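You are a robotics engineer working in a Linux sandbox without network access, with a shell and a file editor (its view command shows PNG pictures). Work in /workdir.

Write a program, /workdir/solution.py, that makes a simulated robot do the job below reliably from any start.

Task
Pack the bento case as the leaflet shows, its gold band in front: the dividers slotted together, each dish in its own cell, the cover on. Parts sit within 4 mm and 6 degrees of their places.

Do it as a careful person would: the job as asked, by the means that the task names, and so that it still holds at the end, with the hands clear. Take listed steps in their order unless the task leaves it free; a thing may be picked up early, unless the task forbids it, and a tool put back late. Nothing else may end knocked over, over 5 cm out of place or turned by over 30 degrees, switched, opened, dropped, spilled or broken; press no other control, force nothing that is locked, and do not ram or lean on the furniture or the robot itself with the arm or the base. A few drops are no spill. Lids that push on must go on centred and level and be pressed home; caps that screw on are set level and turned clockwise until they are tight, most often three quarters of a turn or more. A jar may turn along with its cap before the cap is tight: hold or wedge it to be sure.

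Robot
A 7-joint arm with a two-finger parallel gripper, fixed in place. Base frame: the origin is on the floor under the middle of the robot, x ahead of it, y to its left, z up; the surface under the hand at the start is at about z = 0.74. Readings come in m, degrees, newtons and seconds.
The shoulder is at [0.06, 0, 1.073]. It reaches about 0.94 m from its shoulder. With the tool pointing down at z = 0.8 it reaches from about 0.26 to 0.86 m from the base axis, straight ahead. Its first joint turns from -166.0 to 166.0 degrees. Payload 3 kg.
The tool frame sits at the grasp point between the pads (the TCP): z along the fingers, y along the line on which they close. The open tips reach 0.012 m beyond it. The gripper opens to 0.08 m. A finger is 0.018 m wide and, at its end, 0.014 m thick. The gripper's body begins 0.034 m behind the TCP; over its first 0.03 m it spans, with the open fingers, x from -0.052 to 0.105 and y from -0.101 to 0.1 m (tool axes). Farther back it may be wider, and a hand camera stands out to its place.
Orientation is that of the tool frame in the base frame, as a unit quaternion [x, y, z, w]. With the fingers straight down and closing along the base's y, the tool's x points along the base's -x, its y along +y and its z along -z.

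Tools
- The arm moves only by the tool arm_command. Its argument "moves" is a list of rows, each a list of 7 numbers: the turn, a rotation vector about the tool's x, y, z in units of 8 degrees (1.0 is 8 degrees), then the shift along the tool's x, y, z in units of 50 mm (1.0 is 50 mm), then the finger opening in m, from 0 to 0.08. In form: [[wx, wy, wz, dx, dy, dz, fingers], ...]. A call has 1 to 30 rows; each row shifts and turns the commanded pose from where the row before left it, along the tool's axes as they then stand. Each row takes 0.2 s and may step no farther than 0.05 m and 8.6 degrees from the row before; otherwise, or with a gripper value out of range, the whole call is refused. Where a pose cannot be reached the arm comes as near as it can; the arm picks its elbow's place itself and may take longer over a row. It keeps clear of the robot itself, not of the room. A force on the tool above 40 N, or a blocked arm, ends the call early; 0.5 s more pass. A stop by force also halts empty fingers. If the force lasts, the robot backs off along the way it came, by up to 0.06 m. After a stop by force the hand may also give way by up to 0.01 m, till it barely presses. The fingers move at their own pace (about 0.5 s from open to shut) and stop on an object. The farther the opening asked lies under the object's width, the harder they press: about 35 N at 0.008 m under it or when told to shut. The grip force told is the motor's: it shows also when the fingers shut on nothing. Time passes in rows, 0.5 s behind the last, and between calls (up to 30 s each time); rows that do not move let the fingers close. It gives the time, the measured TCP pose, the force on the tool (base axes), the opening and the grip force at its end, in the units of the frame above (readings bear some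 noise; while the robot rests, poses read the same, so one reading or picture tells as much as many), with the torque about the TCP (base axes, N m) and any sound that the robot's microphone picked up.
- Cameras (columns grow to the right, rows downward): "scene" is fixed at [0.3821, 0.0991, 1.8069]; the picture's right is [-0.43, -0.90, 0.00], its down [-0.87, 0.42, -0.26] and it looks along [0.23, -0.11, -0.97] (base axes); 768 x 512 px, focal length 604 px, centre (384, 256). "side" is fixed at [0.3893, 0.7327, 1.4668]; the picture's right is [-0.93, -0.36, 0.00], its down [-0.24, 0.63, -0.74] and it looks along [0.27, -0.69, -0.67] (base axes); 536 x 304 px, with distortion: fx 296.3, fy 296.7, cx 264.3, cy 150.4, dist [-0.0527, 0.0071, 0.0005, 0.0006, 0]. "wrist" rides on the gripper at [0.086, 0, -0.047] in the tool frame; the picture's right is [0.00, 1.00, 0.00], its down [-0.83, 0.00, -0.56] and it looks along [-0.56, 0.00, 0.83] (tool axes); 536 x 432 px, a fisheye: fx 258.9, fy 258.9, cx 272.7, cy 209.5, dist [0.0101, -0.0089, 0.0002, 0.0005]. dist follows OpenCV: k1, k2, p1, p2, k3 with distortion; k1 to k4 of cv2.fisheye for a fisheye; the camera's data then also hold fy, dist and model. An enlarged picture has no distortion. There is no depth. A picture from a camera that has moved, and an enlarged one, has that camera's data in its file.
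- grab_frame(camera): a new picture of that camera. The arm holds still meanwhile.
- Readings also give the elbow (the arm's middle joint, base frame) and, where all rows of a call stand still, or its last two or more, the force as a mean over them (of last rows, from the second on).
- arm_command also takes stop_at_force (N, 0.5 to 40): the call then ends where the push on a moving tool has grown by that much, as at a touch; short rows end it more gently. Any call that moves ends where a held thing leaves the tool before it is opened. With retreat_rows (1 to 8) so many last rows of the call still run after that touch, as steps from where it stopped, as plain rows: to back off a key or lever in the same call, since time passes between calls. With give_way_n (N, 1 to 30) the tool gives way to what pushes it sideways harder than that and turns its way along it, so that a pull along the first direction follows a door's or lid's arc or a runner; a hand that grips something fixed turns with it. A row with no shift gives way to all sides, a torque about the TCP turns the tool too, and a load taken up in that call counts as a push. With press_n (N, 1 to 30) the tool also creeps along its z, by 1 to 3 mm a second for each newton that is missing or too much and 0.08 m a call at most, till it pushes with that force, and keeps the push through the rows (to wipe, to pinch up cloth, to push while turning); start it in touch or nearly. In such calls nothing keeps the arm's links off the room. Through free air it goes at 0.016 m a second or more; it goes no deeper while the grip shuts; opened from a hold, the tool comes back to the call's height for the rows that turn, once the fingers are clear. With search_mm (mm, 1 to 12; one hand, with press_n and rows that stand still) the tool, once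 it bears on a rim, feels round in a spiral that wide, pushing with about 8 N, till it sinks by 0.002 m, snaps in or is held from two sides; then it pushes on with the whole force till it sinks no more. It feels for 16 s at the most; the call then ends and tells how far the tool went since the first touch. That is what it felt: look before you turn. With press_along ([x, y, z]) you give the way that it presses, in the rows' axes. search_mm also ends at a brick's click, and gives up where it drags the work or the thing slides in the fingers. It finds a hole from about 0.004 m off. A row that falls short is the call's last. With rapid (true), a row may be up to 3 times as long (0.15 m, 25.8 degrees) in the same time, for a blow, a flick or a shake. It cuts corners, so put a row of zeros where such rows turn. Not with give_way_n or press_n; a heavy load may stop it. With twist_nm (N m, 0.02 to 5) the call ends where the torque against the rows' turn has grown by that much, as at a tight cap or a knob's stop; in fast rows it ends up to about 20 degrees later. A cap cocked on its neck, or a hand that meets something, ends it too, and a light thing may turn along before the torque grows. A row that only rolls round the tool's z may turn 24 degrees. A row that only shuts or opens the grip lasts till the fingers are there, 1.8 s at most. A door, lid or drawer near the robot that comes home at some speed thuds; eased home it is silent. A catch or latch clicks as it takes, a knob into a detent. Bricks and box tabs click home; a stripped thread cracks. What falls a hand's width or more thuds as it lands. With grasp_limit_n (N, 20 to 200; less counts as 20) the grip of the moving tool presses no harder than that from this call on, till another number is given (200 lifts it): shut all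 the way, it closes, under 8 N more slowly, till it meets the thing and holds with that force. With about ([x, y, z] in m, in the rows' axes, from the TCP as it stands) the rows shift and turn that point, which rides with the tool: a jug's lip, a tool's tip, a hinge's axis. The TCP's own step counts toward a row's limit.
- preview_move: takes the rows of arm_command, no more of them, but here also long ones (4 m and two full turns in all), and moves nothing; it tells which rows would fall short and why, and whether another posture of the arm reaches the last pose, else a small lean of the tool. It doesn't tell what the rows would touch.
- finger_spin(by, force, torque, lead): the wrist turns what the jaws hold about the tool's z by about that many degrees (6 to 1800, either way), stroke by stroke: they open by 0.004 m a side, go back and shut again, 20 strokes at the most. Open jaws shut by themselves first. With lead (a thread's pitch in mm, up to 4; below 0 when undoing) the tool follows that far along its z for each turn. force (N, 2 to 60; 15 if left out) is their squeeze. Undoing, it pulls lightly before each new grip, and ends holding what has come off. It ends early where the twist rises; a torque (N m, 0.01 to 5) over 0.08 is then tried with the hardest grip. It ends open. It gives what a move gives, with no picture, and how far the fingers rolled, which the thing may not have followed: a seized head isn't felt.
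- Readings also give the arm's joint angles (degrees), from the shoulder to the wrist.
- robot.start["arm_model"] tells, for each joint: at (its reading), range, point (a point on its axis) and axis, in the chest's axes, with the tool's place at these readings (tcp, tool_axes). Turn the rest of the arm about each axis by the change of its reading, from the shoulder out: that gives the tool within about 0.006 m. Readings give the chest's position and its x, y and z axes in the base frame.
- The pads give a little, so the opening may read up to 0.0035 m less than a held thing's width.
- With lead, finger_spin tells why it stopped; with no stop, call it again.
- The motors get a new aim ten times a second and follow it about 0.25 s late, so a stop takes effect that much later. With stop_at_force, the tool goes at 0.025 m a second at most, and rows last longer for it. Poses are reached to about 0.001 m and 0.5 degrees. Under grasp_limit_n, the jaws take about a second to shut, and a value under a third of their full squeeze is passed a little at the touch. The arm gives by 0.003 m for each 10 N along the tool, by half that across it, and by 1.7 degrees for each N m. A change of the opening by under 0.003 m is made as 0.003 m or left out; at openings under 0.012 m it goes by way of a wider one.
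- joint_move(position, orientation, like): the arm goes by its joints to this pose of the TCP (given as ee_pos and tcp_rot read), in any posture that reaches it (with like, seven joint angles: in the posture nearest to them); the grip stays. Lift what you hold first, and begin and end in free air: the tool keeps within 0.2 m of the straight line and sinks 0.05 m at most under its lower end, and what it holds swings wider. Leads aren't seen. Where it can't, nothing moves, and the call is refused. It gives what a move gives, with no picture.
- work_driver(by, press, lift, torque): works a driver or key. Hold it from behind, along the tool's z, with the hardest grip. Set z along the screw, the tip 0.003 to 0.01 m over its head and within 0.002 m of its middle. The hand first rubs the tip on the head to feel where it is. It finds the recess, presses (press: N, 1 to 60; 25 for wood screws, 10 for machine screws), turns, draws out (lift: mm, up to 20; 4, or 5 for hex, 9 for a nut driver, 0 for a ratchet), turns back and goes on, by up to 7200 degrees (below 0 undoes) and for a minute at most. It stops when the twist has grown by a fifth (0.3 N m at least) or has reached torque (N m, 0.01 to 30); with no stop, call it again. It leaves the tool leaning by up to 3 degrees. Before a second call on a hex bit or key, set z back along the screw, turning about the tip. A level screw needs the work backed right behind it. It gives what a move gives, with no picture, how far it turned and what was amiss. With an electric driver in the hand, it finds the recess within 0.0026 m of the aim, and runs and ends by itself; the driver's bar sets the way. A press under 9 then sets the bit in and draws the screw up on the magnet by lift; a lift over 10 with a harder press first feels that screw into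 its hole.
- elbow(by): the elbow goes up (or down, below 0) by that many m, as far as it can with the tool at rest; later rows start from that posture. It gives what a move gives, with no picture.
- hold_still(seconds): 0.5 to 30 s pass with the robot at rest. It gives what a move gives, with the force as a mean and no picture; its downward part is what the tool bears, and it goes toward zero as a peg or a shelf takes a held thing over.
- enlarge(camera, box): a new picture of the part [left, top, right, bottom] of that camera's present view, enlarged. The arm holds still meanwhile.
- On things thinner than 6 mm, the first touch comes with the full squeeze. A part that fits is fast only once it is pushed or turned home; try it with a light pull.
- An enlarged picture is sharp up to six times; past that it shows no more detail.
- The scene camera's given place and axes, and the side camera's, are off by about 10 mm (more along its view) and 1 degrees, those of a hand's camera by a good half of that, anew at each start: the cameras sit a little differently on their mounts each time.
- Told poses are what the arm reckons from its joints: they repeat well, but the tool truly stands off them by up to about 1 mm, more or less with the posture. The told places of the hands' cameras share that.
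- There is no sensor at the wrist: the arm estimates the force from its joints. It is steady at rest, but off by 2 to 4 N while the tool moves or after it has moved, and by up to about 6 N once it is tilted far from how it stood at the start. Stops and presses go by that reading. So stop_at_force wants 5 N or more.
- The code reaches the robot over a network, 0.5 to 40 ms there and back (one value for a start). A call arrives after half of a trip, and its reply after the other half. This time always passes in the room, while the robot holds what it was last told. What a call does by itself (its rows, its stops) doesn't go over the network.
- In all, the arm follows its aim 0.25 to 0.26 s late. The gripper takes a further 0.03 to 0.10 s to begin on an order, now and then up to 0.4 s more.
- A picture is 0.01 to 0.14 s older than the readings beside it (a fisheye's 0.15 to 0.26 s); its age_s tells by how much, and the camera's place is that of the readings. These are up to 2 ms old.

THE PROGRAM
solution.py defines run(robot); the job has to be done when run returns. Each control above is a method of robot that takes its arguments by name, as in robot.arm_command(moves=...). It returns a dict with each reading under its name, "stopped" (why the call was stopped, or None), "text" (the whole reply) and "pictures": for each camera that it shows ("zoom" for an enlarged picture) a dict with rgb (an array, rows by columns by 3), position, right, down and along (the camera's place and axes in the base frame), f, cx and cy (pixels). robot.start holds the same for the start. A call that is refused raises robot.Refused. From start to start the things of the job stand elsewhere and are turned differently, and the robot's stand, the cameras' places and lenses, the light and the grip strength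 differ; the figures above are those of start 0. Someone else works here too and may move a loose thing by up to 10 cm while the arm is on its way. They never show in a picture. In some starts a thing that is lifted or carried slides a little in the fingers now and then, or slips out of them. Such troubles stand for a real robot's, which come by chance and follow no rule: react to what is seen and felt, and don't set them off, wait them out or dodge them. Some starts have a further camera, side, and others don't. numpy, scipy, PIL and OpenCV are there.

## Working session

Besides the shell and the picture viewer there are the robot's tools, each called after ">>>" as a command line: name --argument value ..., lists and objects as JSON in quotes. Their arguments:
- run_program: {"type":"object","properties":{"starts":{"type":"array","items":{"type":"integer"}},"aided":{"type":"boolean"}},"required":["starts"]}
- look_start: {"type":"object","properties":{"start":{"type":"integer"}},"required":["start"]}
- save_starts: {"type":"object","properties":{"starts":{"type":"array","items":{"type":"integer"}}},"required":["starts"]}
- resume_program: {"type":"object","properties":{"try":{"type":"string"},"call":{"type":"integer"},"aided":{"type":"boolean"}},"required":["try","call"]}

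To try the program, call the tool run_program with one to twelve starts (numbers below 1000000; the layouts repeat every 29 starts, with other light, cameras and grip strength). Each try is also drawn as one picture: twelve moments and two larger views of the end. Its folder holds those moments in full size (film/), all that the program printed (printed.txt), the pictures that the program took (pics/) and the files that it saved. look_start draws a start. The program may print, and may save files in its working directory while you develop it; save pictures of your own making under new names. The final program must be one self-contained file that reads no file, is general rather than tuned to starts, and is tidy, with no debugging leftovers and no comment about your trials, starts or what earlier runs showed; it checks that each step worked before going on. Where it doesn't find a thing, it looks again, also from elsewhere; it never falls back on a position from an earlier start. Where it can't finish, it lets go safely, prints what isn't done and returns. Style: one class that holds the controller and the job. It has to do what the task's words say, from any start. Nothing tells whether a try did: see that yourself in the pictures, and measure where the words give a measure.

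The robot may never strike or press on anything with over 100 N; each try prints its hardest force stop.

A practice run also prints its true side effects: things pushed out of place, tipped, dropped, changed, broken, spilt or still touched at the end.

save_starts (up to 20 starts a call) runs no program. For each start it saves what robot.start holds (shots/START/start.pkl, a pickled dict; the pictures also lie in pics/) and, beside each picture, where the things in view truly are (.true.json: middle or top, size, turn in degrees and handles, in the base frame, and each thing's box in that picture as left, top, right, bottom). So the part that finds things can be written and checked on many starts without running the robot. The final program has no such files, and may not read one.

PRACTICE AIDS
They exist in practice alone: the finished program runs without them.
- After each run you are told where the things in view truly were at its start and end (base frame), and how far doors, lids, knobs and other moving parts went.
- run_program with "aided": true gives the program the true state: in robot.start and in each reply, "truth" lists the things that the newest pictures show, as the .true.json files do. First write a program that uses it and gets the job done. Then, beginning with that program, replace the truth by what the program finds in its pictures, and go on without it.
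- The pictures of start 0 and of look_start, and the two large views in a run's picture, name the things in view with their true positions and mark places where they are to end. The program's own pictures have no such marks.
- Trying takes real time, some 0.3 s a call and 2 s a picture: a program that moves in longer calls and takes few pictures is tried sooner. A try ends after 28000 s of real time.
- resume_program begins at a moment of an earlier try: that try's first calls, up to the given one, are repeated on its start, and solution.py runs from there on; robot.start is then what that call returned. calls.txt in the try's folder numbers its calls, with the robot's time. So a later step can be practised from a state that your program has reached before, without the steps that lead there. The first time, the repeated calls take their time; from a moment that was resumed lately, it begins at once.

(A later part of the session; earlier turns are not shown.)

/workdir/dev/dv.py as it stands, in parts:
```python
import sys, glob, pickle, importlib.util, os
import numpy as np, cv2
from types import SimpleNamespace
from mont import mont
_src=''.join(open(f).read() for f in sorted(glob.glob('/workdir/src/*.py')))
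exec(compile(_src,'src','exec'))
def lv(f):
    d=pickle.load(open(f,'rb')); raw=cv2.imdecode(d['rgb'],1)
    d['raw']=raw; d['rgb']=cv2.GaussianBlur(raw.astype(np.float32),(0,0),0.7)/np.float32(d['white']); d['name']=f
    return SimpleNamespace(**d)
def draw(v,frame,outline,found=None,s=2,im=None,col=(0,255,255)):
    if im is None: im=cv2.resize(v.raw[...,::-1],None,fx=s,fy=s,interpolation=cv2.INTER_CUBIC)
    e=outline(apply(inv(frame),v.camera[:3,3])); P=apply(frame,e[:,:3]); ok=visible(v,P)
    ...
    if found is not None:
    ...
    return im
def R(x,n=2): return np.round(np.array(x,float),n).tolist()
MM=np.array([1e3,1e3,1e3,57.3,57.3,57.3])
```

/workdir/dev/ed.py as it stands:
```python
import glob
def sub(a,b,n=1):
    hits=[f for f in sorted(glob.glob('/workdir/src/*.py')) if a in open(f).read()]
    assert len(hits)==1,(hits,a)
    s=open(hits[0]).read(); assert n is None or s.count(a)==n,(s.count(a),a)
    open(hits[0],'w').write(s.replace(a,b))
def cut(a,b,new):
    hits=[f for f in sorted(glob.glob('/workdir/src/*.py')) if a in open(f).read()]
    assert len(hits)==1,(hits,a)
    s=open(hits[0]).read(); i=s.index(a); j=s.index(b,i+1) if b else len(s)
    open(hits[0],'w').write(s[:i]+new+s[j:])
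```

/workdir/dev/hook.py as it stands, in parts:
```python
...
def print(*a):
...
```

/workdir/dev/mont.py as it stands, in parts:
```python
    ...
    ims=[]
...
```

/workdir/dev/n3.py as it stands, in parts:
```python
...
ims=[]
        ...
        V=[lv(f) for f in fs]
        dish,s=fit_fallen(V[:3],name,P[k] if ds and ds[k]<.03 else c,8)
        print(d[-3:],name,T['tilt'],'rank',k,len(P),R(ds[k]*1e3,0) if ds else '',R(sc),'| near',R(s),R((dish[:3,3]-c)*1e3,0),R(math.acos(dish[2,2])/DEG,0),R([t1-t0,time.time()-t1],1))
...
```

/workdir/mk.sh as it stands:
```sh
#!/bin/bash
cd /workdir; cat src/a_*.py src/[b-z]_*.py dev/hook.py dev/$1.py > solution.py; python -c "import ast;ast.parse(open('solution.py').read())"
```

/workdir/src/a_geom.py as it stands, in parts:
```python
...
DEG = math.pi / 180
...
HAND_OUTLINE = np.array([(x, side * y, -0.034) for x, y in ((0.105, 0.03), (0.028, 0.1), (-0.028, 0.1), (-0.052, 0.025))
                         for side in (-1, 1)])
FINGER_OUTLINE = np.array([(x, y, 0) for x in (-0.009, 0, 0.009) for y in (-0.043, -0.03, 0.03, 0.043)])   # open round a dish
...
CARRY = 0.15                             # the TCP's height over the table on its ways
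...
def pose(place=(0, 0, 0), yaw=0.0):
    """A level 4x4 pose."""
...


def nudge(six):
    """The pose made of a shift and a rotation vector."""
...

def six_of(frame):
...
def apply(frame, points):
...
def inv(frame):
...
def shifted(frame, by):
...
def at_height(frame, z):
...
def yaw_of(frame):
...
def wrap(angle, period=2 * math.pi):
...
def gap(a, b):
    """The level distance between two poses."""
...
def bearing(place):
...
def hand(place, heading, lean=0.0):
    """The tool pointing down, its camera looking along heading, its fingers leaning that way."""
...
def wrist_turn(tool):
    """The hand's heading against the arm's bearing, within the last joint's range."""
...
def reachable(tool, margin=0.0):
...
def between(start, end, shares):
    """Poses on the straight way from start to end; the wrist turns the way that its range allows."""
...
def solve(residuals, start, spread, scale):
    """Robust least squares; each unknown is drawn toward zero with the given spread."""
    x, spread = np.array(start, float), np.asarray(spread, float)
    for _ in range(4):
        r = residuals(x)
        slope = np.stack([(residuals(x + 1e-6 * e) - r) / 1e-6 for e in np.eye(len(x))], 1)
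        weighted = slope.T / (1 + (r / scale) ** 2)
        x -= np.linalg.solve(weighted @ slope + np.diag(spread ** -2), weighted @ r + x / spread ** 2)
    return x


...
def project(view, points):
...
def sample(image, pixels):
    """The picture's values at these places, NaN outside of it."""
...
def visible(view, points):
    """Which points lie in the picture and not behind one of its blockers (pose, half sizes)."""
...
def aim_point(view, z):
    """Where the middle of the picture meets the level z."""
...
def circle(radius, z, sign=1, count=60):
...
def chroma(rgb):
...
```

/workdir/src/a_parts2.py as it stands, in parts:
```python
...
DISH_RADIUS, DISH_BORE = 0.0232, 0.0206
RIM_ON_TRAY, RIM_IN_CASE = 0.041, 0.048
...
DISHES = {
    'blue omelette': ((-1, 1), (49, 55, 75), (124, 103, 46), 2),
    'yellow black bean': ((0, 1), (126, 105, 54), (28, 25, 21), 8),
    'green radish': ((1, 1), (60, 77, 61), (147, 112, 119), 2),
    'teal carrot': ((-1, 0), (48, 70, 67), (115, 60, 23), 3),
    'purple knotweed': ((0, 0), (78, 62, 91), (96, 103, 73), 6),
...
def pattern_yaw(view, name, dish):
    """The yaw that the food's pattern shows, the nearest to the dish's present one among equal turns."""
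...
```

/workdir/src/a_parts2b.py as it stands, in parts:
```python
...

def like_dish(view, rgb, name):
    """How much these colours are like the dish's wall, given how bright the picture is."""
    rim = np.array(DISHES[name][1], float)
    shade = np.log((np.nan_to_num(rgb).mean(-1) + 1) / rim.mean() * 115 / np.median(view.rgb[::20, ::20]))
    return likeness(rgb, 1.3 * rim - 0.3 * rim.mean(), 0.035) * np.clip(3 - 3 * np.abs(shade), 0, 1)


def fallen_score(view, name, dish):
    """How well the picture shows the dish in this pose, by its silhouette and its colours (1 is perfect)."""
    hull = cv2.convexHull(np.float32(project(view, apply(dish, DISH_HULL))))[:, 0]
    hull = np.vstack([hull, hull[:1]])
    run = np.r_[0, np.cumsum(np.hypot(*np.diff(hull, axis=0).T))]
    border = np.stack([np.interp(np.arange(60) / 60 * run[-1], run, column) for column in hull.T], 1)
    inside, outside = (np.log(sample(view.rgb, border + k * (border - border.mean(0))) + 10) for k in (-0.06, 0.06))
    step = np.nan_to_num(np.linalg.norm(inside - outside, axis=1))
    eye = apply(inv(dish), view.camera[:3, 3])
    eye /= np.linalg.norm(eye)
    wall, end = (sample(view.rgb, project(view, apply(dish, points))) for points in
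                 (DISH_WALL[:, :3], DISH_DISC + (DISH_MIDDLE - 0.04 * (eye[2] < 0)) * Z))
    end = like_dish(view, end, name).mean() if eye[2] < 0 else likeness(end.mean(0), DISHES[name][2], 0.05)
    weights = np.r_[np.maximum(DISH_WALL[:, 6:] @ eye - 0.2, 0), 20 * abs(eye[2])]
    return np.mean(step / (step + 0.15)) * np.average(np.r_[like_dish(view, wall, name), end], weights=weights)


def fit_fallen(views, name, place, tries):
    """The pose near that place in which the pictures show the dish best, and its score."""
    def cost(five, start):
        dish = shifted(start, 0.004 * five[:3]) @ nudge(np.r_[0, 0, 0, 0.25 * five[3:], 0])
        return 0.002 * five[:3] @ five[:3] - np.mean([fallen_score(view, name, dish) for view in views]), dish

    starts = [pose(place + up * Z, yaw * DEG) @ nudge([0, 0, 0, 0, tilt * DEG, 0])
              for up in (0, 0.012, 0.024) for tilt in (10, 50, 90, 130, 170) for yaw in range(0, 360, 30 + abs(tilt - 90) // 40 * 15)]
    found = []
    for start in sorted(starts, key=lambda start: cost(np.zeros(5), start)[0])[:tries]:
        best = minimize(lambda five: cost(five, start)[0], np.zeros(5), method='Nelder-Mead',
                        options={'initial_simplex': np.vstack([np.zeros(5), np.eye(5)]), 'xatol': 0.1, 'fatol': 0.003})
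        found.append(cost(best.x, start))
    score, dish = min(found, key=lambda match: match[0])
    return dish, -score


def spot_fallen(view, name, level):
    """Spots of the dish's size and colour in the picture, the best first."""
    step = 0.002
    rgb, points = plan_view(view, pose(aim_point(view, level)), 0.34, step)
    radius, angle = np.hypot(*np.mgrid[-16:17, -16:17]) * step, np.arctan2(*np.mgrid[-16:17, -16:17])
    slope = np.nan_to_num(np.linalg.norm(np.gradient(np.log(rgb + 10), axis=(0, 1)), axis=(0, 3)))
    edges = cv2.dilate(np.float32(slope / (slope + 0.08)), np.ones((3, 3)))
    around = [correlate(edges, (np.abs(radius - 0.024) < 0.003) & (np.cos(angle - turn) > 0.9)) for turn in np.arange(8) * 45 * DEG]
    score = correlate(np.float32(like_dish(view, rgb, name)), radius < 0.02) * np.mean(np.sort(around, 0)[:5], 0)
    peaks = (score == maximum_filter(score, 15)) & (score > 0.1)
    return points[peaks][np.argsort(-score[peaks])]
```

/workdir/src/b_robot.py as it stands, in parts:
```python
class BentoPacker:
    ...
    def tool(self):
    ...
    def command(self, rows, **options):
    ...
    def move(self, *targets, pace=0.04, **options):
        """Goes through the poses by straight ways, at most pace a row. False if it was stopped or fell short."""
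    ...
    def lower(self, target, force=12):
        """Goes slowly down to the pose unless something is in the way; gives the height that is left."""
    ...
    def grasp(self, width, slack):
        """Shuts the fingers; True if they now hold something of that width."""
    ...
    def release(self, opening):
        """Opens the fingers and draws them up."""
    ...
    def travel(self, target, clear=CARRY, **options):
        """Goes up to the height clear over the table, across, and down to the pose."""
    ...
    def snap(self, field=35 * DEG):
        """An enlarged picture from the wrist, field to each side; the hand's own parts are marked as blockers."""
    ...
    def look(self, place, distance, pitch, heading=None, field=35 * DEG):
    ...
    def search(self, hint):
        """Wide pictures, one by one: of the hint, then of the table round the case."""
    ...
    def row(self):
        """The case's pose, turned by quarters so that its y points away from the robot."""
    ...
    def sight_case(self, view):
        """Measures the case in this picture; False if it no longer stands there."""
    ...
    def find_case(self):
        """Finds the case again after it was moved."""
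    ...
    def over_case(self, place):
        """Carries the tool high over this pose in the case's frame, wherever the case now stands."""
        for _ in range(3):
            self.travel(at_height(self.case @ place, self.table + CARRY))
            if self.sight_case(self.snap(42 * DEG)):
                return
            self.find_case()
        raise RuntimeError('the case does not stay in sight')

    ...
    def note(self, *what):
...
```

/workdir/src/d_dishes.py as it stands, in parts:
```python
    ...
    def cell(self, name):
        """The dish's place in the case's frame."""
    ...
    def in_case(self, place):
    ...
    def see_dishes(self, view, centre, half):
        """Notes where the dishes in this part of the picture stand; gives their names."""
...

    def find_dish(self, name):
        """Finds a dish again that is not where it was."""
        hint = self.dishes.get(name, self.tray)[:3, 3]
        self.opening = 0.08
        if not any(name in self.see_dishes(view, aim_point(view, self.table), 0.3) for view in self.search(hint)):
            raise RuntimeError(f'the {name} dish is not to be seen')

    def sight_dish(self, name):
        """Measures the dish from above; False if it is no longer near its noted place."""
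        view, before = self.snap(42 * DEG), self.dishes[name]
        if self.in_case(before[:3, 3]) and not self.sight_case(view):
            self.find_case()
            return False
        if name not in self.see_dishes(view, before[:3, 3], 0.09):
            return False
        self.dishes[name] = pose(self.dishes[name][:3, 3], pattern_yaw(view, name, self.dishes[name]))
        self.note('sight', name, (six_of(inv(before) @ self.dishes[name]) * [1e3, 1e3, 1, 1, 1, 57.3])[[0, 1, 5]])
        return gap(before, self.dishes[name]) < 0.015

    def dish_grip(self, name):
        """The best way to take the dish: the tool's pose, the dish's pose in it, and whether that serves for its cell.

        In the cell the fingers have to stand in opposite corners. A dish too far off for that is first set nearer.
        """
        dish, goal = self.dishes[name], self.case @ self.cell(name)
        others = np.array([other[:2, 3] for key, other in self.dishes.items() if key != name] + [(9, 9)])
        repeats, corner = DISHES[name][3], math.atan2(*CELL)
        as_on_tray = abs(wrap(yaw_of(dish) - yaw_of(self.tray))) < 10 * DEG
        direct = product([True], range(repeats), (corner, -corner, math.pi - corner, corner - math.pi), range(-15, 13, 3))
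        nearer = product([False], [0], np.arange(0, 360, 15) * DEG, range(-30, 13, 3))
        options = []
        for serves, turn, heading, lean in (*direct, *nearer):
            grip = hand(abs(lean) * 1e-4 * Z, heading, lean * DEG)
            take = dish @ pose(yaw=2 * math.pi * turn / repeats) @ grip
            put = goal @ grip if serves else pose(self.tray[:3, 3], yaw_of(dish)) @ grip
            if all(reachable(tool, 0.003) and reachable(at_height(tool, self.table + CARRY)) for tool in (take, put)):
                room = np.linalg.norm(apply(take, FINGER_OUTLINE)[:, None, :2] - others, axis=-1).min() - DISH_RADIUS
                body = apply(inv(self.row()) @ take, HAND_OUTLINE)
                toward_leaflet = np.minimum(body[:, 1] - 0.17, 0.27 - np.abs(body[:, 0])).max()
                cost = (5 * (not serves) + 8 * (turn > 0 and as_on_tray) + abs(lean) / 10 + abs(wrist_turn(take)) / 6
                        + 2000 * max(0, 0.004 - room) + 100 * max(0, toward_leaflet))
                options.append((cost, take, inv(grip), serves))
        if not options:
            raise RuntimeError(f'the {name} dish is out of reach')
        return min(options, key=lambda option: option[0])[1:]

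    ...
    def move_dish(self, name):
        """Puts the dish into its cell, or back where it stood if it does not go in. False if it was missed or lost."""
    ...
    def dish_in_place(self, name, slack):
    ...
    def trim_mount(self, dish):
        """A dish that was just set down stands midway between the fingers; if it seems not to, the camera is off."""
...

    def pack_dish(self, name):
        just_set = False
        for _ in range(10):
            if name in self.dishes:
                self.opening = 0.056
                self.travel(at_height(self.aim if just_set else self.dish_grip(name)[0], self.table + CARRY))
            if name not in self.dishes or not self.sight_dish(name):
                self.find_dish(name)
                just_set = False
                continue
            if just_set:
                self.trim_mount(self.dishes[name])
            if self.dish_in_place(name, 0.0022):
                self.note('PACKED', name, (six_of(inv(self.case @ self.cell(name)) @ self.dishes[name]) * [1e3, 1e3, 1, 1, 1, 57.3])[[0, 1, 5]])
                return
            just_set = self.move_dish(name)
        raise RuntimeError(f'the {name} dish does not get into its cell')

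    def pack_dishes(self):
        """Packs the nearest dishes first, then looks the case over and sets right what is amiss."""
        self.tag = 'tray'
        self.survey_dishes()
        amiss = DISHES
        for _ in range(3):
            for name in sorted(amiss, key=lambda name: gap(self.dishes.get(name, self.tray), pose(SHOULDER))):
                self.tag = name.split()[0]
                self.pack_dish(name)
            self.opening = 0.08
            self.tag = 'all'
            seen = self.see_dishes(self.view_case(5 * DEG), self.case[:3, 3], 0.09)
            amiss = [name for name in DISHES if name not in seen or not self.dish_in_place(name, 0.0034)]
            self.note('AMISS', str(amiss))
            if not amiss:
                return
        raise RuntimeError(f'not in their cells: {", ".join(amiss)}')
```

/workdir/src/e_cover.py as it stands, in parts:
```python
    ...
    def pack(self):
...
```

```bash
cd /workdir/dev; python - <<'E'
from ed import *
cut('def like_dish','def fallen_score','''def like_dish(view, rgb, name):
    """How much these colours are like the dish's wall, which is more saturated than its rim, given the picture's brightness."""
    tint, seen = chroma(DISHES[name][1]) - 1 / 3, chroma(rgb) - 1 / 3
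    off = np.linalg.norm(seen - np.clip(seen @ tint / (tint @ tint), 0.9, 1.9)[..., None] * tint, axis=-1)
    shade = np.log((np.nan_to_num(rgb).mean(-1) + 1) / np.mean(DISHES[name][1]) * 115 / np.median(view.rgb[::40, ::40]))
    return np.clip(1.6 - off / 0.025, 0, 1) * np.clip(3 - 3 * np.abs(shade), 0, 1)


''')
sub('''    inside, outside = (np.log(sample(view.rgb, border + k * (border - border.mean(0))) + 10) for k in (-0.06, 0.06))
    step = np.nan_to_num(np.linalg.norm(inside - outside, axis=1))
''','''    shades = np.log(sample(view.rgb, border + np.array([-0.15, -0.05, 0.05])[:, None, None] * (border - border.mean(0))) + 10)
    within, step = np.nan_to_num(np.linalg.norm(np.diff(shades, axis=0), axis=2))
''')
sub("np.mean(step / (step + 0.15))","np.mean(step / (step + within + 0.08))")
cut('    starts = [pose(place + up','def spot_fallen','''    attitudes = [pose(yaw=yaw * DEG) @ nudge([0, 0, 0, 0, tilt * DEG, 0])
                 for tilt, count in ((1, 1), (45, 8), (90, 16), (135, 8), (179, 1)) for yaw in np.arange(count) * 360 / count]
    found, places = [], [place + up * Z for up in (0, 0.012, 0.024)]
    for _ in range(2):
        starts = [shifted(attitude, place) for place in places for attitude in attitudes]
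        for start in sorted(starts, key=lambda start: cost(np.zeros(5), start)[0])[:tries]:
            best = minimize(lambda five: cost(five, start)[0], np.zeros(5), method='Nelder-Mead',
                            options={'initial_simplex': np.vstack([np.zeros(5), np.eye(5)]), 'xatol': 0.1, 'fatol': 0.003})
            found.append(cost(best.x, start))
        score, dish = min(found, key=lambda match: match[0])
        places = [dish[:3, 3]]
    return dish, -score


''')
E
sed -i 's/fit_fallen(V\[:3\]/fit_fallen(V/' n3.py; python n3.py
```

```text
146 white pork 52 rank 4 79 19.0 [0.48, 0.44, 0.53, 0.37, 0.46, 0.41] | near 0.39 [4.0, 14.0, -3.0] 89.0 [2.1, 2.6]
146 pink soy bean 59 rank 1 6 12.0 [0.38, 0.44, 0.16, 0.13, 0.1, 0.09] | near 0.59 [1.0, -0.0, -2.0] 64.0 [1.7, 3.1]
146 yellow black bean 90 rank 0 3 3.0 [0.63, 0.45, 0.54] | near 0.56 [0.0, -1.0, -3.0] 91.0 [1.1, 2.9]
147 purple knotweed 180 rank 0 1 5.0 [0.74] | near 0.69 [0.0, -0.0, 2.0] 169.0 [0.5, 3.0]
147 pink soy bean 90 rank 0 3 3.0 [0.7, 0.35, 0.09] | near 0.63 [-1.0, -2.0, -1.0] 94.0 [1.1, 2.7]
147 white pork 118 rank 4 91 4.0 [0.46, 0.53, 0.47, 0.44, 0.67, 0.34] | near 0.79 [-0.0, 0.0, -1.0] 117.0 [2.1, 3.3]
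148 pink soy bean 90 rank 0 8 3.0 [0.75, 0.27, 0.16, 0.17, 0.15, 0.12] | near 0.74 [-0.0, -1.0, 0.0] 91.0 [1.9, 2.8]
148 white pork 180 rank 0 76 8.0 [0.5, 0.46, 0.48, 0.46, 0.45, 0.5] | near 0.71 [1.0, 0.0, 0.0] 179.0 [2.6, 5.6]
148 orange plum 90 rank 0 5 10.0 [0.57, 0.4, 0.14, 0.09, 0.38] | near 0.52 [-0.0, -1.0, -2.0] 93.0 [3.2, 5.3]
148 teal carrot 180 rank 0 1 10.0 [0.31] | near 0.28 [3.0, 2.0, -3.0] 146.0 [0.8, 5.6]
148 brown rice 39 rank 1 11 9.0 [0.35, 0.58, 0.32, 0.38, 0.45, 0.42] | near 0.54 [1.0, -1.0, -5.0] 42.0 [3.1, 4.8]
149 blue omelette 90 rank 0 1 8.0 [0.54] | near 0.58 [1.0, 1.0, -2.0] 89.0 [0.8, 5.2]
150 teal carrot 90 rank 0 1 10.0 [0.34] | near 0.31 [3.0, -3.0, 4.0] 164.0 [0.8, 5.1]
151 green radish 90 rank 0 2 11.0 [0.45, 0.33] | near 0.52 [2.0, 0.0, -4.0] 95.0 [1.3, 6.2]
151 teal carrot 90 rank 0 1 9.0 [0.53] | near 0.51 [-1.0, -0.0, -1.0] 90.0 [0.8, 6.1]
151 white pork 90 rank 4 67 8.0 [0.54, 0.54, 0.52, 0.41, 0.61, 0.47] | near 0.68 [-1.0, 1.0, -0.0] 89.0 [3.8, 6.2]
151 brown rice 180 rank 0 10 8.0 [0.54, 0.38, 0.43, 0.48, 0.4, 0.47] | near 0.53 [-2.0, -1.0, 1.0] 177.0 [3.8, 5.3]
```

```bash
cd /workdir/dev; cat > n4.py <<'E'
from dv import *
for d in sorted(glob.glob('/workdir/runs/034_*')):
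  for f in sorted(glob.glob(d+'/v*_near*.pkl'))[3::4]:
    v=lv(f); key=f.split('near')[1][:-4]; name=[n for n in DISHES if n.startswith(key)][0]
    t=[t for t in v.truth if t['name'].startswith(name)][0]
    if t['tilt']<80: continue
    rgb=np.median(sample(v.rgb,project(v,np.array(t['centre'])+circle(.008,.022)[:,:3])),0)
    tint, seen = chroma(DISHES[name][1]) - 1 / 3, chroma(rgb) - 1 / 3
    k=seen@tint/(tint@tint)
    print(d[-3:],name,R(rgb,0),'k',R(k),'off',R(seen-k*tint,3),'shade',R(np.log(rgb.mean()/np.mean(DISHES[name][1])*115/np.median(v.rgb[::40,::40]))),R(np.log(rgb.mean()/np.mean(DISHES[name][1]))),R(v.white))
E
python n4.py
```

```text
146 yellow black bean [170.0, 141.0, 49.0] k 1.35 off [-0.008, 0.011, -0.003] shade 0.41 0.23 [0.99, 0.99, 1.02]
147 purple knotweed [76.0, 56.0, 93.0] k 1.31 off [-0.001, 0.0, 0.001] shade 0.19 -0.03 [1.07, 1.0, 0.94]
147 pink soy bean [116.0, 83.0, 89.0] k 1.17 off [-0.0, -0.002, 0.003] shade 0.31 -0.08 [1.07, 1.0, 0.94]
147 white pork [102.0, 101.0, 98.0] k 0.9 off [-0.0, 0.001, -0.0] shade 0.61 -0.11 [1.07, 1.0, 0.94]
148 pink soy bean [154.0, 112.0, 122.0] k 1.09 off [-0.001, -0.006, 0.006] shade 0.48 0.22 [1.1, 0.99, 0.91]
148 white pork [90.0, 90.0, 90.0] k -0.06 off [0.0, -0.001, 0.0] shade 0.43 -0.22 [1.1, 0.99, 0.91]
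148 orange plum [81.0, 50.0, 23.0] k 1.32 off [-0.005, 0.013, -0.008] shade 0.18 -0.42 [1.1, 0.99, 0.91]
148 teal carrot [23.0, 48.0, 50.0] k 1.84 off [-0.003, -0.021, 0.024] shade 0.2 -0.42 [1.1, 0.99, 0.91]
149 blue omelette [42.0, 51.0, 76.0] k 1.37 off [-0.004, 0.005, -0.001] shade 0.17 -0.06 [1.02, 1.0, 0.99]
150 teal carrot [50.0, 104.0, 106.0] k 1.9 off [-0.003, -0.017, 0.019] shade 0.47 0.34 [0.97, 1.0, 1.04]
151 green radish [64.0, 96.0, 70.0] k 1.52 off [-0.009, -0.001, 0.01] shade 0.34 0.15 [1.05, 0.99, 0.96]
151 teal carrot [55.0, 93.0, 93.0] k 1.43 off [-0.002, -0.011, 0.012] shade 0.34 0.26 [1.05, 0.99, 0.96]
151 white pork [145.0, 143.0, 139.0] k 0.84 off [-0.0, 0.0, -0.0] shade 0.38 0.24 [1.05, 0.99, 0.96]
151 brown rice [104.0, 69.0, 48.0] k 1.51 off [-0.001, 0.004, -0.003] shade 0.2 0.09 [1.05, 0.99, 0.96]
```

```bash
cd /workdir/dev; python - <<'E'
from ed import *
sub("(48, 70, 67)","(47, 70, 69)")
sub("np.mean(DISHES[name][1]) * 115 /","np.mean(DISHES[name][1]) * 90 /")
sub("np.clip(1.6 - off / 0.025, 0, 1)","np.clip(1.6 - off / (0.02 + 0.15 * np.linalg.norm(tint)), 0, 1)")
cut("    def find_dish(self, name):","    def dish_grip(self",'''    def find_dish(self, name):
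        """Finds a dish again that is not where it was, and stands it up if it has fallen. False if that fails."""
        hint = self.dishes.pop(name, self.tray)[:3, 3]
        self.opening = 0.08
        for view in self.search(hint):
            if name in self.see_dishes(view, aim_point(view, self.table), 0.3):
                return True
            dish = self.see_fallen(view, name)
            if dish is not None:
                return self.stand_up(name, dish)
        return False

    def sight_dish(self, name):
        """Measures the dish from above; False if it is not to be seen near its noted place."""
        view, before = self.snap(42 * DEG), self.dishes[name]
        if self.in_case(before[:3, 3]) and not self.sight_case(view):
            self.find_case()
            return False
        if name not in self.see_dishes(view, before[:3, 3], 0.09):
            return False
        self.dishes[name] = pose(self.dishes[name][:3, 3], pattern_yaw(view, name, self.dishes[name]))
        self.note('sight', name, (six_of(inv(before) @ self.dishes[name]) * [1e3, 1e3, 1, 1, 1, 57.3])[[0, 1, 5]])
        return True

    def crowding(self, tool, name):
        """A cost for open fingers that come near other dishes, and for a hand that comes near the leaflet."""
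        others = np.array([other[:2, 3] for key, other in self.dishes.items() if key != name] + [(9, 9)])
        room = np.linalg.norm(apply(tool, FINGER_OUTLINE)[:, None, :2] - others, axis=-1).min() - DISH_RADIUS
        return 2000 * max(0, 0.004 - room) + 100 * max(0, self.toward_leaflet(apply(tool, HAND_OUTLINE)).max())

    def toward_leaflet(self, points):
        """How far the points lie within the space behind the case where the leaflet stands."""
        local = apply(inv(self.row()), points)
        return np.minimum(local[..., 1] - 0.17, 0.27 - np.abs(local[..., 0]))

''')
sub("""        others = np.array([other[:2, 3] for key, other in self.dishes.items() if key != name] + [(9, 9)])
        repeats,""","        repeats,")
cut("                room = np.linalg.norm(apply(take","                options.append((cost, take, inv(grip), serves))",
"""                cost = (5 * (not serves) + 8 * (turn > 0 and as_on_tray) + abs(lean) / 10 + abs(wrist_turn(take)) / 6
                        + self.crowding(take, name))
""")
cut("    def pack_dish(self","    def pack_dishes(self",'''    def pack_dish(self, name):
        """Sights and moves the dish until it stands in its cell; gives up for now where it is not to be had."""
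        just_set = False
        for _ in range(10):
            before = self.dishes.get(name)
            if before is not None:
                self.opening = 0.056
                self.travel(at_height(self.aim if just_set else self.dish_grip(name)[0], self.table + CARRY))
            if before is None or not self.sight_dish(name):
                if not self.find_dish(name):
                    return
            elif gap(before, self.dishes[name]) < 0.015:
                if just_set:
                    self.trim_mount(self.dishes[name])
                if self.dish_in_place(name, 0.0022):
                    self.note('PACKED', name, (six_of(inv(self.case @ self.cell(name)) @ self.dishes[name]) * [1e3, 1e3, 1, 1, 1, 57.3])[[0, 1, 5]])
                    return
                just_set = self.move_dish(name)
                continue
            just_set = False

''')
sub("""        for _ in range(3):
            for name in sorted(amiss""","""        for _ in range(4):
            for name in sorted(amiss""")
E
cat > ../src/d_fallen.py <<'E'

    # ------------------------------------------------------------ a fallen dish

    def see_fallen(self, view, name):
        """The dish's pose, measured from close by, if this picture shows it in any attitude; else None."""
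        spots = [spot for spot in spot_fallen(view, name, self.table + DISH_RADIUS)
                 if visible(view, spot[None])[0] and self.toward_leaflet(spot) < 0.02
                 and all(gap(pose(spot), other) > 0.03 for other in self.dishes.values())]
        matches = sorted((fit_fallen([view], name, spot, 3) for spot in spots[:8]), key=lambda match: -match[1])
        self.note('fallen spots', [m[1] for m in matches] or [0])
        for place in [rough[:3, 3] for rough, score in matches[:2] if score > 0.33]:
            views = [self.look(place, 0.22, pitch * DEG, bearing(place) + turn * DEG)
                     for turn, pitch in ((-60, 20), (0, 30), (70, 25), (0, 0))]
            dish, score = fit_fallen(views, name, np.r_[place[:2], self.table + DISH_RADIUS], 8)
            self.note('FALLEN', name, score, dish[:3, 3], math.acos(dish[2, 2]) / DEG)
            if score > 0.42:
                return dish
        return None

    def fallen_grip(self, name, dish):
        """The tool's pose across the fallen dish's wall, or None if there is no room for the fingers."""
        options = [(15, None)]
        for around, lean in product(np.arange(0, 360, 10) * DEG, np.arange(-20, 21, 10) * DEG):
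            across = (dish @ pose(yaw=around))[:3, 1]
            roll = -math.asin(across[2])
            take = (hand(dish[:3, 3], math.atan2(-across[0], across[1])) @ nudge([0, 0, 0, roll, 0, 0])
                    @ nudge([0, 0, 0, 0, -lean, 0]) @ pose(-0.008 * Z))
            if abs(roll) < 16 * DEG and reachable(take, 0.003) and reachable(at_height(take, self.table + CARRY)):
                options.append((8 * abs(lean) + 16 * abs(roll) + abs(wrist_turn(take)) / 6 + self.crowding(take, name), take))
        return min(options, key=lambda option: option[0])[1]

    def roll_upright(self, held):
        """Turns the held dish upright in front of the case, in strokes between which it rests on the table."""
        spot, leans = apply(self.row(), -0.2 * Y), np.arange(-45, 23) * DEG
        tools = [hand(spot, bearing(spot), lean) for lean in leans]
        for stroke in range(3):
            tilts = leans - math.atan2(held[0, 2], -held[2, 2])
            falls = wrap(tilts, math.pi / 2)
            best = np.argmin(np.abs(wrap(tilts - falls)) + np.abs(falls) * np.where(np.abs(falls) < 25 * DEG, 1, 99))
            dish = pose(spot - (tools[best] @ held)[:3, 3]) @ tools[best] @ held
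            foot = min(apply(dish, DISH_HULL), key=lambda point: point[2])
            dish, foot[2] = shifted(dish, (self.table - foot[2]) * Z), self.table
            self.travel(shifted(dish, 0.015 * Z) @ inv(held), clear=0.045 if stroke else CARRY)
            self.lower(shifted(dish, -0.004 * Z) @ inv(held), force=8)
            rest = wrap(tilts[best] - falls[best])
            self.note('stroke', leans[best] / DEG, falls[best] / DEG, rest / DEG, (self.tool() @ held - dish)[2, 3] * 1e3)
            if abs(rest) < 45 * DEG:
                return
            dish = pose(foot) @ nudge(np.r_[0, 0, 0, falls[best] * tools[0][:3, 1]]) @ pose(-foot) @ dish
            take = pose(dish[:3, 3] - spot) @ tools[-1 if rest > 0 else 0] @ pose(-0.005 * Z)
            self.opening, self.holding = 0.056, False
            self.command([np.zeros(6)] * 3)
            self.move(take, pace=0.01)
            if not self.grasp(2 * DISH_RADIUS, 0.005):
                return
            held = inv(take) @ dish

    def stand_up(self, name, dish):
        """Takes the dish from where it lies and stands it on the table; False if there is no room to take it."""
        self.dishes[name] = at_height(pose(dish[:3, 3], yaw_of(self.tray)), self.table + RIM_ON_TRAY)
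        if dish[2, 2] > math.cos(12 * DEG) and dish[2, 3] < self.table + RIM_ON_TRAY - DISH_MIDDLE + 0.004:
            return True
        take = self.fallen_grip(name, dish)
        if take is None:
            return False
        self.opening = 0.058
        self.travel(shifted(take, 0.035 * Z))
        short = self.lower(take, force=8)
        self.note('fallen grip', short * 1e3, math.asin(take[2, 0]) / DEG, math.asin(take[2, 1]) / DEG)
        if short < 0.013:
            self.move(shifted(self.aim, 0.001 * Z))
            held = inv(self.aim) @ dish
            if self.grasp(2 * DISH_RADIUS, 0.006):
                with suppress(self.Slipped):
                    self.move(shifted(self.aim, 0.03 * Z), pace=0.012)
                    self.roll_upright(held)
                self.dishes[name] = at_height(pose(self.aim[:3, 3], yaw_of(self.tray)), self.table + RIM_ON_TRAY)
        self.release(0.058)
        return True
E
python n3.py | cut -d'|' -f1,2 | sed 's/rank//' ; python - <<'E'
from dv import *
# sign check
for lean0,tilt0 in ((0,90),(10,-90),(0,40)):
    t=hand((0,0,0),0,lean0*DEG); d=nudge([0,0,0,0,tilt0*DEG,0]); held=inv(t)@d
    for l in (-30,20):
        dd=hand((0,0,0),0,l*DEG)@held
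        print(lean0,tilt0,l,'tilt fwd',R(math.atan2(dd[0,2],dd[2,2])/DEG),'formula',R((l*DEG-math.atan2(held[0,2],-held[2,2]))/DEG))
E
```

```text
146 white pork 52  4 77 17.0 [0.45, 0.43, 0.51, 0.37, 0.42, 0.47] | near 0.43 [2.0, 11.0, -6.0] 81.0 [3.7, 6.0]
146 pink soy bean 59  1 8 12.0 [0.39, 0.42, 0.1, 0.11, 0.12, 0.08] | near 0.57 [1.0, 0.0, -1.0] 57.0 [3.7, 5.4]
146 yellow black bean 90  0 8 3.0 [0.63, 0.45, 0.52, 0.52, 0.5, 0.5] | near 0.58 [0.0, -1.0, -3.0] 92.0 [3.9, 5.9]
147 purple knotweed 180  0 1 5.0 [0.75] | near 0.69 [-0.0, -0.0, 3.0] 169.0 [0.9, 6.2]
147 pink soy bean 90  0 3 3.0 [0.7, 0.37, 0.11] | near 0.63 [-1.0, -2.0, -1.0] 94.0 [1.9, 5.0]
147 white pork 118  2 90 4.0 [0.52, 0.46, 0.7, 0.34, 0.49, 0.5] | near 0.8 [-0.0, 0.0, -1.0] 117.0 [4.3, 6.3]
148 pink soy bean 90  0 11 3.0 [0.75, 0.19, 0.13, 0.15, 0.13, 0.14] | near 0.79 [-0.0, -1.0, -0.0] 91.0 [4.0, 6.0]
148 white pork 180  1 84 8.0 [0.51, 0.49, 0.5, 0.45, 0.47, 0.51] | near 0.7 [0.0, 0.0, -0.0] 179.0 [4.2, 4.5]
148 orange plum 90  0 8 10.0 [0.57, 0.36, 0.31, 0.21, 0.15, 0.29] | near 0.53 [0.0, -1.0, -2.0] 92.0 [3.5, 5.3]
148 teal carrot 180  0 1 7.0 [0.58] | near 0.59 [1.0, 0.0, -2.0] 179.0 [0.7, 5.6]
148 brown rice 39  2 28 9.0 [0.41, 0.42, 0.59, 0.4, 0.46, 0.42] | near 0.55 [1.0, -1.0, -5.0] 44.0 [3.6, 5.1]
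149 blue omelette 90  0 1 10.0 [0.5] | near 0.62 [1.0, 1.0, -2.0] 89.0 [0.7, 5.5]
150 teal carrot 90  0 1 9.0 [0.53] | near 0.47 [-0.0, -3.0, -3.0] 95.0 [0.7, 5.6]
151 green radish 90  0 4 13.0 [0.47, 0.3, 0.5, 0.29] | near 0.54 [2.0, 0.0, -3.0] 96.0 [2.3, 3.2]
151 teal carrot 90  0 2 9.0 [0.58, 0.53] | near 0.55 [-1.0, -1.0, -1.0] 92.0 [0.8, 3.6]
151 white pork 90  3 67 8.0 [0.54, 0.53, 0.57, 0.63, 0.48, 0.39] | near 0.67 [-1.0, 0.0, -0.0] 90.0 [2.2, 6.0]
151 brown rice 180  0 21 8.0 [0.56, 0.42, 0.48, 0.47, 0.24, 0.54] | near 0.53 [-3.0, -0.0, 3.0] 170.0 [3.6, 5.4]
0 90 -30 tilt fwd 120.0 formula 60.0
0 90 20 tilt fwd 70.0 formula 110.0
10 -90 -30 tilt fwd -50.0 formula -110.0
10 -90 20 tilt fwd -100.0 formula -60.0
0 40 -30 tilt fwd 70.0 formula 10.0
0 40 20 tilt fwd 20.0 formula 60.0
```

```bash
cd /workdir/dev; python - <<'E'
from ed import *
sub("tilts = leans - math.atan2(","tilts = leans + math.atan2(")
sub("[place + up * Z for up in (0, 0.012, 0.024)]","[place + by for by in product((-0.01, 0, 0.01), (-0.01, 0, 0.01), (0, 0.018))]")
cut("        for place in [rough[:3, 3] for rough","    def fallen_grip",'''        best = (None, 0.42)
        for place in [rough[:3, 3] for rough, score in matches[:3] if score > 0.33]:
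            views = [self.look(place, 0.22, pitch * DEG, bearing(place) + turn * DEG)
                     for turn, pitch in ((-60, 20), (0, 30), (70, 25), (0, 0))]
            match = fit_fallen(views, name, np.r_[place[:2], self.table + DISH_RADIUS], 8)
            self.note('FALLEN', name, match[1], match[0][:3, 3], math.acos(match[0][2, 2]) / DEG)
            best = max(best, match, key=lambda match: match[1])
            if best[1] > 0.53:
                break
        return best[0]

''')
E
python n3.py | cut -d'|' -f2 | head -4
cd ..; cat > dev/drop2.py <<'E'
class Dropper(Rec):
    def over_case(self, place):
        name = [n for n in DISHES if n.startswith(self.tag)]
        if self.holding and name and name[0] in self.victims:
            self.victims.remove(name[0]); rng = self.rng
            self.move(at_height(self.aim, self.table + CARRY))
            to = at_height(self.case @ place, self.table + CARRY)
            self.move(between(self.aim, to, [rng.uniform(0.1, 0.5)])[0] @ nudge([0, 0, 0, 0, rng.uniform(-.6, -.2), 0]))
            self.opening, self.holding = 0.08, False
            self.command([np.zeros(6)] * 4)
            self.note('DROPPED', name[0])
            raise self.Slipped
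        super().over_case(place)
    def stand_up(self, name, dish):
        print('   truth', [(t['centre'], t['tilt']) for t in self._truth if t['name'].startswith(name)])
        return super().stand_up(name, dish)
def run(robot):
    b = Dropper(robot); b.rng = np.random.default_rng(int(robot.start['ee_pos'][0] * 1e4))
    b.victims = list(b.rng.permutation(list(DISHES)))[:2]
    b.pack()
    b.opening = .08
    b.tag = 'end'; b.look(b.case[:3, 3], .27, 10 * DEG)
E
./mk.sh drop2
```

```text
 near 0.67 [0.0, 2.0, -3.0] 50.0 [6.3, 7.0]
 near 0.58 [1.0, 0.0, -2.0] 57.0 [5.8, 6.9]
 near 0.58 [0.0, -1.0, -3.0] 92.0 [6.0, 7.0]
 near 0.69 [0.0, -0.0, 2.0] 170.0 [1.2, 6.8]
```

>>> run_program --starts '[146,147,148,149,150,151]' --aided true

```text
start 146: the program ran to its end; ended at 599 s after 396 calls; force stops 0; side effects: none; picture: runs/035_start146/film.png
truly, at the start (base frame, m): bento case middle [0.537, 0.46, 0.756], turned -45.0 degrees; long green divider middle [0.252, 0.745, 0.761], turned 51.0 degrees; short pale divider middle [0.21, 0.779, 0.761], turned 51.0 degrees; long green divider middle [0.273, 0.728, 0.761], turned 51.0 degrees; short pale divider middle [0.231, 0.762, 0.761], turned 51.0 degrees; clear cover middle [0.377, 0.644, 0.79], turned -39.0 degrees; blue omelette dish middle [0.79, 0.207, 0.764], turned -54.0 degrees; yellow black bean dish middle [0.759, 0.377, 0.764], turned -54.0 degrees; green radish dish middle [0.684, 0.227, 0.764], turned -54.0 degrees; teal carrot dish middle [0.85, 0.25, 0.764], turned -54.0 degrees; purple knotweed dish middle [0.638, 0.291, 0.764], turned -54.0 degrees; white pork dish middle [0.804, 0.314, 0.764], turned -54.0 degrees; pink soy bean dish middle [0.73, 0.164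, 0.764], turned -54.0 degrees; brown rice dish middle [0.699, 0.334, 0.764], turned -54.0 degrees; orange plum dish middle [0.744, 0.27, 0.764], turned -54.0 degrees
truly, at the end (base frame, m): bento case middle [0.538, 0.46, 0.756], turned -45.0 degrees; long green divider middle [0.558, 0.479, 0.76], turned 135.0 degrees; short pale divider middle [0.56, 0.438, 0.76], turned 45.0 degrees; long green divider middle [0.518, 0.44, 0.76], turned 135.0 degrees; short pale divider middle [0.516, 0.482, 0.76], turned 45.0 degrees; clear cover middle [0.538, 0.46, 0.789], turned -45.0 degrees; blue omelette dish middle [0.535, 0.543, 0.77], turned -45.0 degrees; yellow black bean dish middle [0.578, 0.499, 0.77], turned -44.0 degrees; green radish dish middle [0.622, 0.456, 0.77], turned -45.0 degrees; teal carrot dish middle [0.495, 0.502, 0.77], turned -45.0 degrees; purple knotweed dish middle [0.539, 0.459, 0.77], turned -45.0 degrees; white pork dish middle [0.582, 0.417, 0.77], turned 133.0 degrees; pink soy bean dish middle [0.456, 0.462, 0.77], turned -45.0 degrees; brown rice dish middle [0.5, 0.419, 0.77], turned -45.0 degrees; orange plum dish middle [0.542, 0.375, 0.77], turned -45.0 degrees; bento leaflet middle [0.752, 0.647, 0.873], turned -46.0 degrees
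Done: the bento case is packed.

start 147: the program ran to its end; ended at 671 s after 442 calls; force stops 0; side effects: none; picture: runs/035_start147/film.png
truly, at the start (base frame, m): bento case middle [0.647, -0.071, 0.756], turned -87.0 degrees; long green divider middle [0.707, 0.343, 0.761], turned -1.0 degrees; short pale divider middle [0.708, 0.397, 0.761], turned -1.0 degrees; long green divider middle [0.707, 0.316, 0.761], turned -1.0 degrees; short pale divider middle [0.708, 0.37, 0.761], turned -1.0 degrees; clear cover middle [0.705, 0.182, 0.79], turned -91.0 degrees; blue omelette dish middle [0.659, -0.421, 0.764], turned -86.0 degrees; yellow black bean dish middle [0.723, -0.261, 0.764], turned -86.0 degrees; green radish dish middle [0.58, -0.348, 0.764], turned -86.0 degrees; teal carrot dish middle [0.733, -0.416, 0.764], turned -86.0 degrees; purple knotweed dish middle [0.575, -0.27, 0.764], turned -86.0 degrees; white pork dish middle [0.728, -0.339, 0.764], turned -86.0 degrees; pink soy bean dish middle [0.585, -0.426, 0.764], turned -86.0 degrees; brown rice dish middle [0.649, -0.265, 0.764], turned -86.0 degrees; orange plum dish middle [0.661, -0.327, 0.764], turned -171.0 degrees; divider board middle [0.706, 0.247, 0.749], turned -91.0 degrees
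truly, at the end (base frame, m): bento case middle [0.647, -0.073, 0.756], turned -87.0 degrees; long green divider middle [0.619, -0.074, 0.76], turned 93.0 degrees; short pale divider middle [0.649, -0.103, 0.76], turned 3.0 degrees; long green divider middle [0.676, -0.071, 0.76], turned 93.0 degrees; short pale divider middle [0.646, -0.042, 0.76], turned 3.0 degrees; clear cover middle [0.648, -0.072, 0.789], turned -87.0 degrees; blue omelette dish middle [0.7, -0.009, 0.77], turned -87.0 degrees; yellow black bean dish middle [0.704, -0.071, 0.77], turned -7.0 degrees; green radish dish middle [0.707, -0.131, 0.77], turned -88.0 degrees; teal carrot dish middle [0.644, -0.012, 0.77], turned -87.0 degrees; purple knotweed dish middle [0.647, -0.072, 0.77], turned 93.0 degrees; white pork dish middle [0.651, -0.134, 0.77], turned -88.0 degrees; pink soy bean dish middle [0.588, -0.015, 0.77], turned -87.0 degrees; brown rice dish middle [0.591, -0.076, 0.77], turned -87.0 degrees; orange plum dish middle [0.594, -0.137, 0.77], turned -87.0 degrees; bento leaflet middle [0.946, -0.064, 0.873], turned -90.0 degrees
Done: the bento case is packed.

start 148: the program ran to its end; ended at 626 s after 424 calls; force stops 0; side effects: none; picture: runs/035_start148/film.png
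truly, at the start (base frame, m): bento case middle [0.604, -0.008, 0.756], turned -91.0 degrees; long green divider middle [0.615, 0.396, 0.761], turned -2.0 degrees; short pale divider middle [0.617, 0.45, 0.761], turned -2.0 degrees; long green divider middle [0.614, 0.369, 0.761], turned -2.0 degrees; short pale divider middle [0.616, 0.423, 0.761], turned -2.0 degrees; clear cover middle [0.609, 0.235, 0.79], turned -92.0 degrees; blue omelette dish middle [0.617, -0.361, 0.764], turned -82.0 degrees; yellow black bean dish middle [0.669, -0.196, 0.764], turned -82.0 degrees; green radish dish middle [0.533, -0.294, 0.764], turned -82.0 degrees; teal carrot dish middle [0.691, -0.351, 0.764], turned -82.0 degrees; purple knotweed dish middle [0.522, -0.217, 0.764], turned -82.0 degrees; white pork dish middle [0.68, -0.273, 0.764], turned -82.0 degrees; pink soy bean dish middle [0.544, -0.371, 0.764], turned -82.0 degrees; brown rice dish middle [0.595, -0.207, 0.764], turned -82.0 degrees; orange plum dish middle [0.606, -0.284, 0.764], turned -82.0 degrees; square steel tray middle [0.606, -0.284, 0.75], turned -82.0 degrees
truly, at the end (base frame, m): bento case middle [0.608, -0.011, 0.756], turned -91.0 degrees; long green divider middle [0.58, -0.011, 0.76], turned 89.0 degrees; short pale divider middle [0.608, -0.042, 0.76], turned -1.0 degrees; long green divider middle [0.636, -0.012, 0.76], turned 89.0 degrees; short pale divider middle [0.609, 0.02, 0.76], turned -1.0 degrees; clear cover middle [0.608, -0.011, 0.789], turned -91.0 degrees; blue omelette dish middle [0.665, 0.05, 0.77], turned -91.0 degrees; yellow black bean dish middle [0.665, -0.013, 0.77], turned -90.0 degrees; green radish dish middle [0.662, -0.073, 0.77], turned -90.0 degrees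; teal carrot dish middle [0.609, 0.05, 0.77], turned -90.0 degrees; purple knotweed dish middle [0.608, -0.011, 0.77], turned -90.0 degrees; white pork dish middle [0.607, -0.073, 0.77], turned -92.0 degrees; pink soy bean dish middle [0.553, 0.049, 0.77], turned -91.0 degrees; brown rice dish middle [0.552, -0.01, 0.77], turned -90.0 degrees; orange plum dish middle [0.551, -0.071, 0.77], turned -90.0 degrees; bento leaflet middle [0.872, -0.009, 0.873], turned -90.0 degrees
Done: the bento case is packed.

start 149: the program ran to its end; ended at 161 s after 100 calls; force stops 0; side effects: none; picture: runs/035_start149/film.png
truly, at the start (base frame, m): bento case middle [0.523, 0.456, 0.756], turned -45.0 degrees; long green divider middle [0.24, 0.735, 0.761], turned 44.0 degrees; short pale divider middle [0.203, 0.774, 0.761], turned 44.0 degrees; long green divider middle [0.259, 0.715, 0.761], turned 44.0 degrees; short pale divider middle [0.222, 0.754, 0.761], turned 44.0 degrees; clear cover middle [0.352, 0.619, 0.79], turned -46.0 degrees; blue omelette dish middle [0.79, 0.216, 0.764], turned -52.0 degrees; yellow black bean dish middle [0.751, 0.384, 0.764], turned -52.0 degrees; green radish dish middle [0.683, 0.231, 0.764], turned -52.0 degrees; teal carrot dish middle [0.848, 0.262, 0.764], turned -52.0 degrees; purple knotweed dish middle [0.635, 0.292, 0.764], turned -52.0 degrees; white pork dish middle [0.799, 0.323, 0.764], turned -52.0 degrees; pink soy bean dish middle [0.732, 0.17, 0.764], turned -52.0 degrees; brown rice dish middle [0.693, 0.338, 0.764], turned -52.0 degrees; orange plum dish middle [0.741, 0.277, 0.764], turned -52.0 degrees
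truly, at the end (base frame, m): bento case middle [0.524, 0.457, 0.756], turned -45.0 degrees; long green divider middle [0.544, 0.477, 0.76], turned 135.0 degrees; short pale divider middle [0.203, 0.774, 0.761], turned 44.0 degrees; long green divider middle [0.321, 0.684, 0.807], turned 47.0 degrees; short pale divider middle [0.222, 0.754, 0.761], turned 44.0 degrees; clear cover middle [0.352, 0.619, 0.79], turned -46.0 degrees; blue omelette dish middle [0.79, 0.216, 0.764], turned -52.0 degrees; yellow black bean dish middle [0.751, 0.384, 0.764], turned -52.0 degrees; green radish dish middle [0.683, 0.231, 0.764], turned -52.0 degrees; teal carrot dish middle [0.848, 0.262, 0.764], turned -52.0 degrees; purple knotweed dish middle [0.635, 0.292, 0.764], turned -52.0 degrees; white pork dish middle [0.799, 0.323, 0.764], turned -52.0 degrees; pink soy bean dish middle [0.732, 0.17, 0.764], turned -52.0 degrees; brown rice dish middle [0.693, 0.338, 0.764], turned -52.0 degrees; orange plum dish middle [0.741, 0.277, 0.764], turned -52.0 degrees; bento leaflet middle [0.724, 0.67, 0.873], turned -49.0 degrees
Not done: the dividers, the dishes, the cover (no green divider could be taken).

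start 150: the program ran to its end; ended at 670 s after 461 calls; force stops 0; side effects: none; picture: runs/035_start150/film.png
truly, at the start (base frame, m): bento case middle [0.613, -0.115, 0.756], turned -88.0 degrees; long green divider middle [0.609, 0.298, 0.761], turned -5.0 degrees; short pale divider middle [0.614, 0.352, 0.761], turned -5.0 degrees; long green divider middle [0.606, 0.272, 0.761], turned -5.0 degrees; short pale divider middle [0.612, 0.325, 0.761], turned -5.0 degrees; clear cover middle [0.594, 0.138, 0.79], turned -95.0 degrees; blue omelette dish middle [0.602, -0.467, 0.764], turned -95.0 degrees; yellow black bean dish middle [0.69, -0.318, 0.764], turned -95.0 degrees; green radish dish middle [0.535, -0.382, 0.764], turned -95.0 degrees; teal carrot dish middle [0.676, -0.473, 0.764], turned -95.0 degrees; purple knotweed dish middle [0.542, -0.305, 0.764], turned -95.0 degrees; white pork dish middle [0.683, -0.396, 0.764], turned -95.0 degrees; pink soy bean dish middle [0.528, -0.46, 0.764], turned -95.0 degrees; brown rice dish middle [0.616, -0.311, 0.764], turned -95.0 degrees; orange plum dish middle [0.609, -0.389, 0.764], turned -95.0 degrees
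truly, at the end (base frame, m): bento case middle [0.616, -0.118, 0.756], turned -89.0 degrees; long green divider middle [0.588, -0.119, 0.76], turned 91.0 degrees; short pale divider middle [0.617, -0.149, 0.76], turned 1.0 degrees; long green divider middle [0.644, -0.118, 0.76], turned 91.0 degrees; short pale divider middle [0.616, -0.087, 0.76], turned 1.0 degrees; clear cover middle [0.616, -0.119, 0.789], turned -89.0 degrees; blue omelette dish middle [0.671, -0.058, 0.77], turned -89.0 degrees; yellow black bean dish middle [0.672, -0.118, 0.77], turned -88.0 degrees; green radish dish middle [0.674, -0.179, 0.77], turned -90.0 degrees; teal carrot dish middle [0.615, -0.057, 0.77], turned -89.0 degrees; purple knotweed dish middle [0.616, -0.119, 0.77], turned -89.0 degrees; white pork dish middle [0.617, -0.18, 0.77], turned -90.0 degrees; pink soy bean dish middle [0.56, -0.057, 0.77], turned -90.0 degrees; brown rice dish middle [0.56, -0.12, 0.77], turned -90.0 degrees; orange plum dish middle [0.561, -0.181, 0.77], turned -89.0 degrees; bento leaflet middle [0.898, -0.078, 0.873], turned -88.0 degrees
Done: the bento case is packed.

start 151: the program ran to its end; ended at 74 s after 52 calls; force stops 2, the hardest at 40 N; side effects: none; picture: runs/035_start151/film.png
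truly, at the start (base frame, m): bento case middle [0.615, -0.159, 0.756], turned -87.0 degrees; long green divider middle [0.646, 0.248, 0.761], turned 0.0 degrees; short pale divider middle [0.646, 0.302, 0.761], turned 0.0 degrees; long green divider middle [0.646, 0.221, 0.761], turned 0.0 degrees; short pale divider middle [0.646, 0.275, 0.761], turned 0.0 degrees; clear cover middle [0.645, 0.087, 0.79], turned -90.0 degrees; blue omelette dish middle [0.626, -0.514, 0.764], turned -89.0 degrees; yellow black bean dish middle [0.698, -0.357, 0.764], turned -89.0 degrees; green radish dish middle [0.551, -0.437, 0.764], turned -89.0 degrees; teal carrot dish middle [0.7, -0.513, 0.764], turned -89.0 degrees; purple knotweed dish middle [0.55, -0.359, 0.764], turned -89.0 degrees; white pork dish middle [0.699, -0.435, 0.764], turned -89.0 degrees; pink soy bean dish middle [0.552, -0.515, 0.764], turned -89.0 degrees; brown rice dish middle [0.624, -0.358, 0.764], turned -89.0 degrees; orange plum dish middle [0.625, -0.436, 0.764], turned -89.0 degrees; divider board middle [0.646, 0.152, 0.749], turned -90.0 degrees
truly, at the end (base frame, m): bento case middle [0.615, -0.159, 0.756], turned -87.0 degrees; long green divider middle [0.646, 0.248, 0.761], turned 0.0 degrees; short pale divider middle [0.646, 0.302, 0.761], turned 0.0 degrees; long green divider middle [0.656, 0.138, 0.807], turned 23.0 degrees; short pale divider middle [0.646, 0.275, 0.761], turned 0.0 degrees; clear cover middle [0.646, 0.087, 0.79], turned -90.0 degrees; blue omelette dish middle [0.626, -0.514, 0.764], turned -89.0 degrees; yellow black bean dish middle [0.698, -0.357, 0.764], turned -89.0 degrees; green radish dish middle [0.551, -0.437, 0.764], turned -89.0 degrees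; teal carrot dish middle [0.7, -0.513, 0.764], turned -89.0 degrees; purple knotweed dish middle [0.55, -0.359, 0.764], turned -89.0 degrees; white pork dish middle [0.699, -0.435, 0.764], turned -89.0 degrees; pink soy bean dish middle [0.552, -0.515, 0.764], turned -89.0 degrees; brown rice dish middle [0.624, -0.358, 0.764], turned -89.0 degrees; orange plum dish middle [0.625, -0.436, 0.764], turned -89.0 degrees; bento leaflet middle [0.87, -0.123, 0.873], turned -90.0 degrees
Not done: the dividers, the dishes, the cover (something is in the way of the arm).
```

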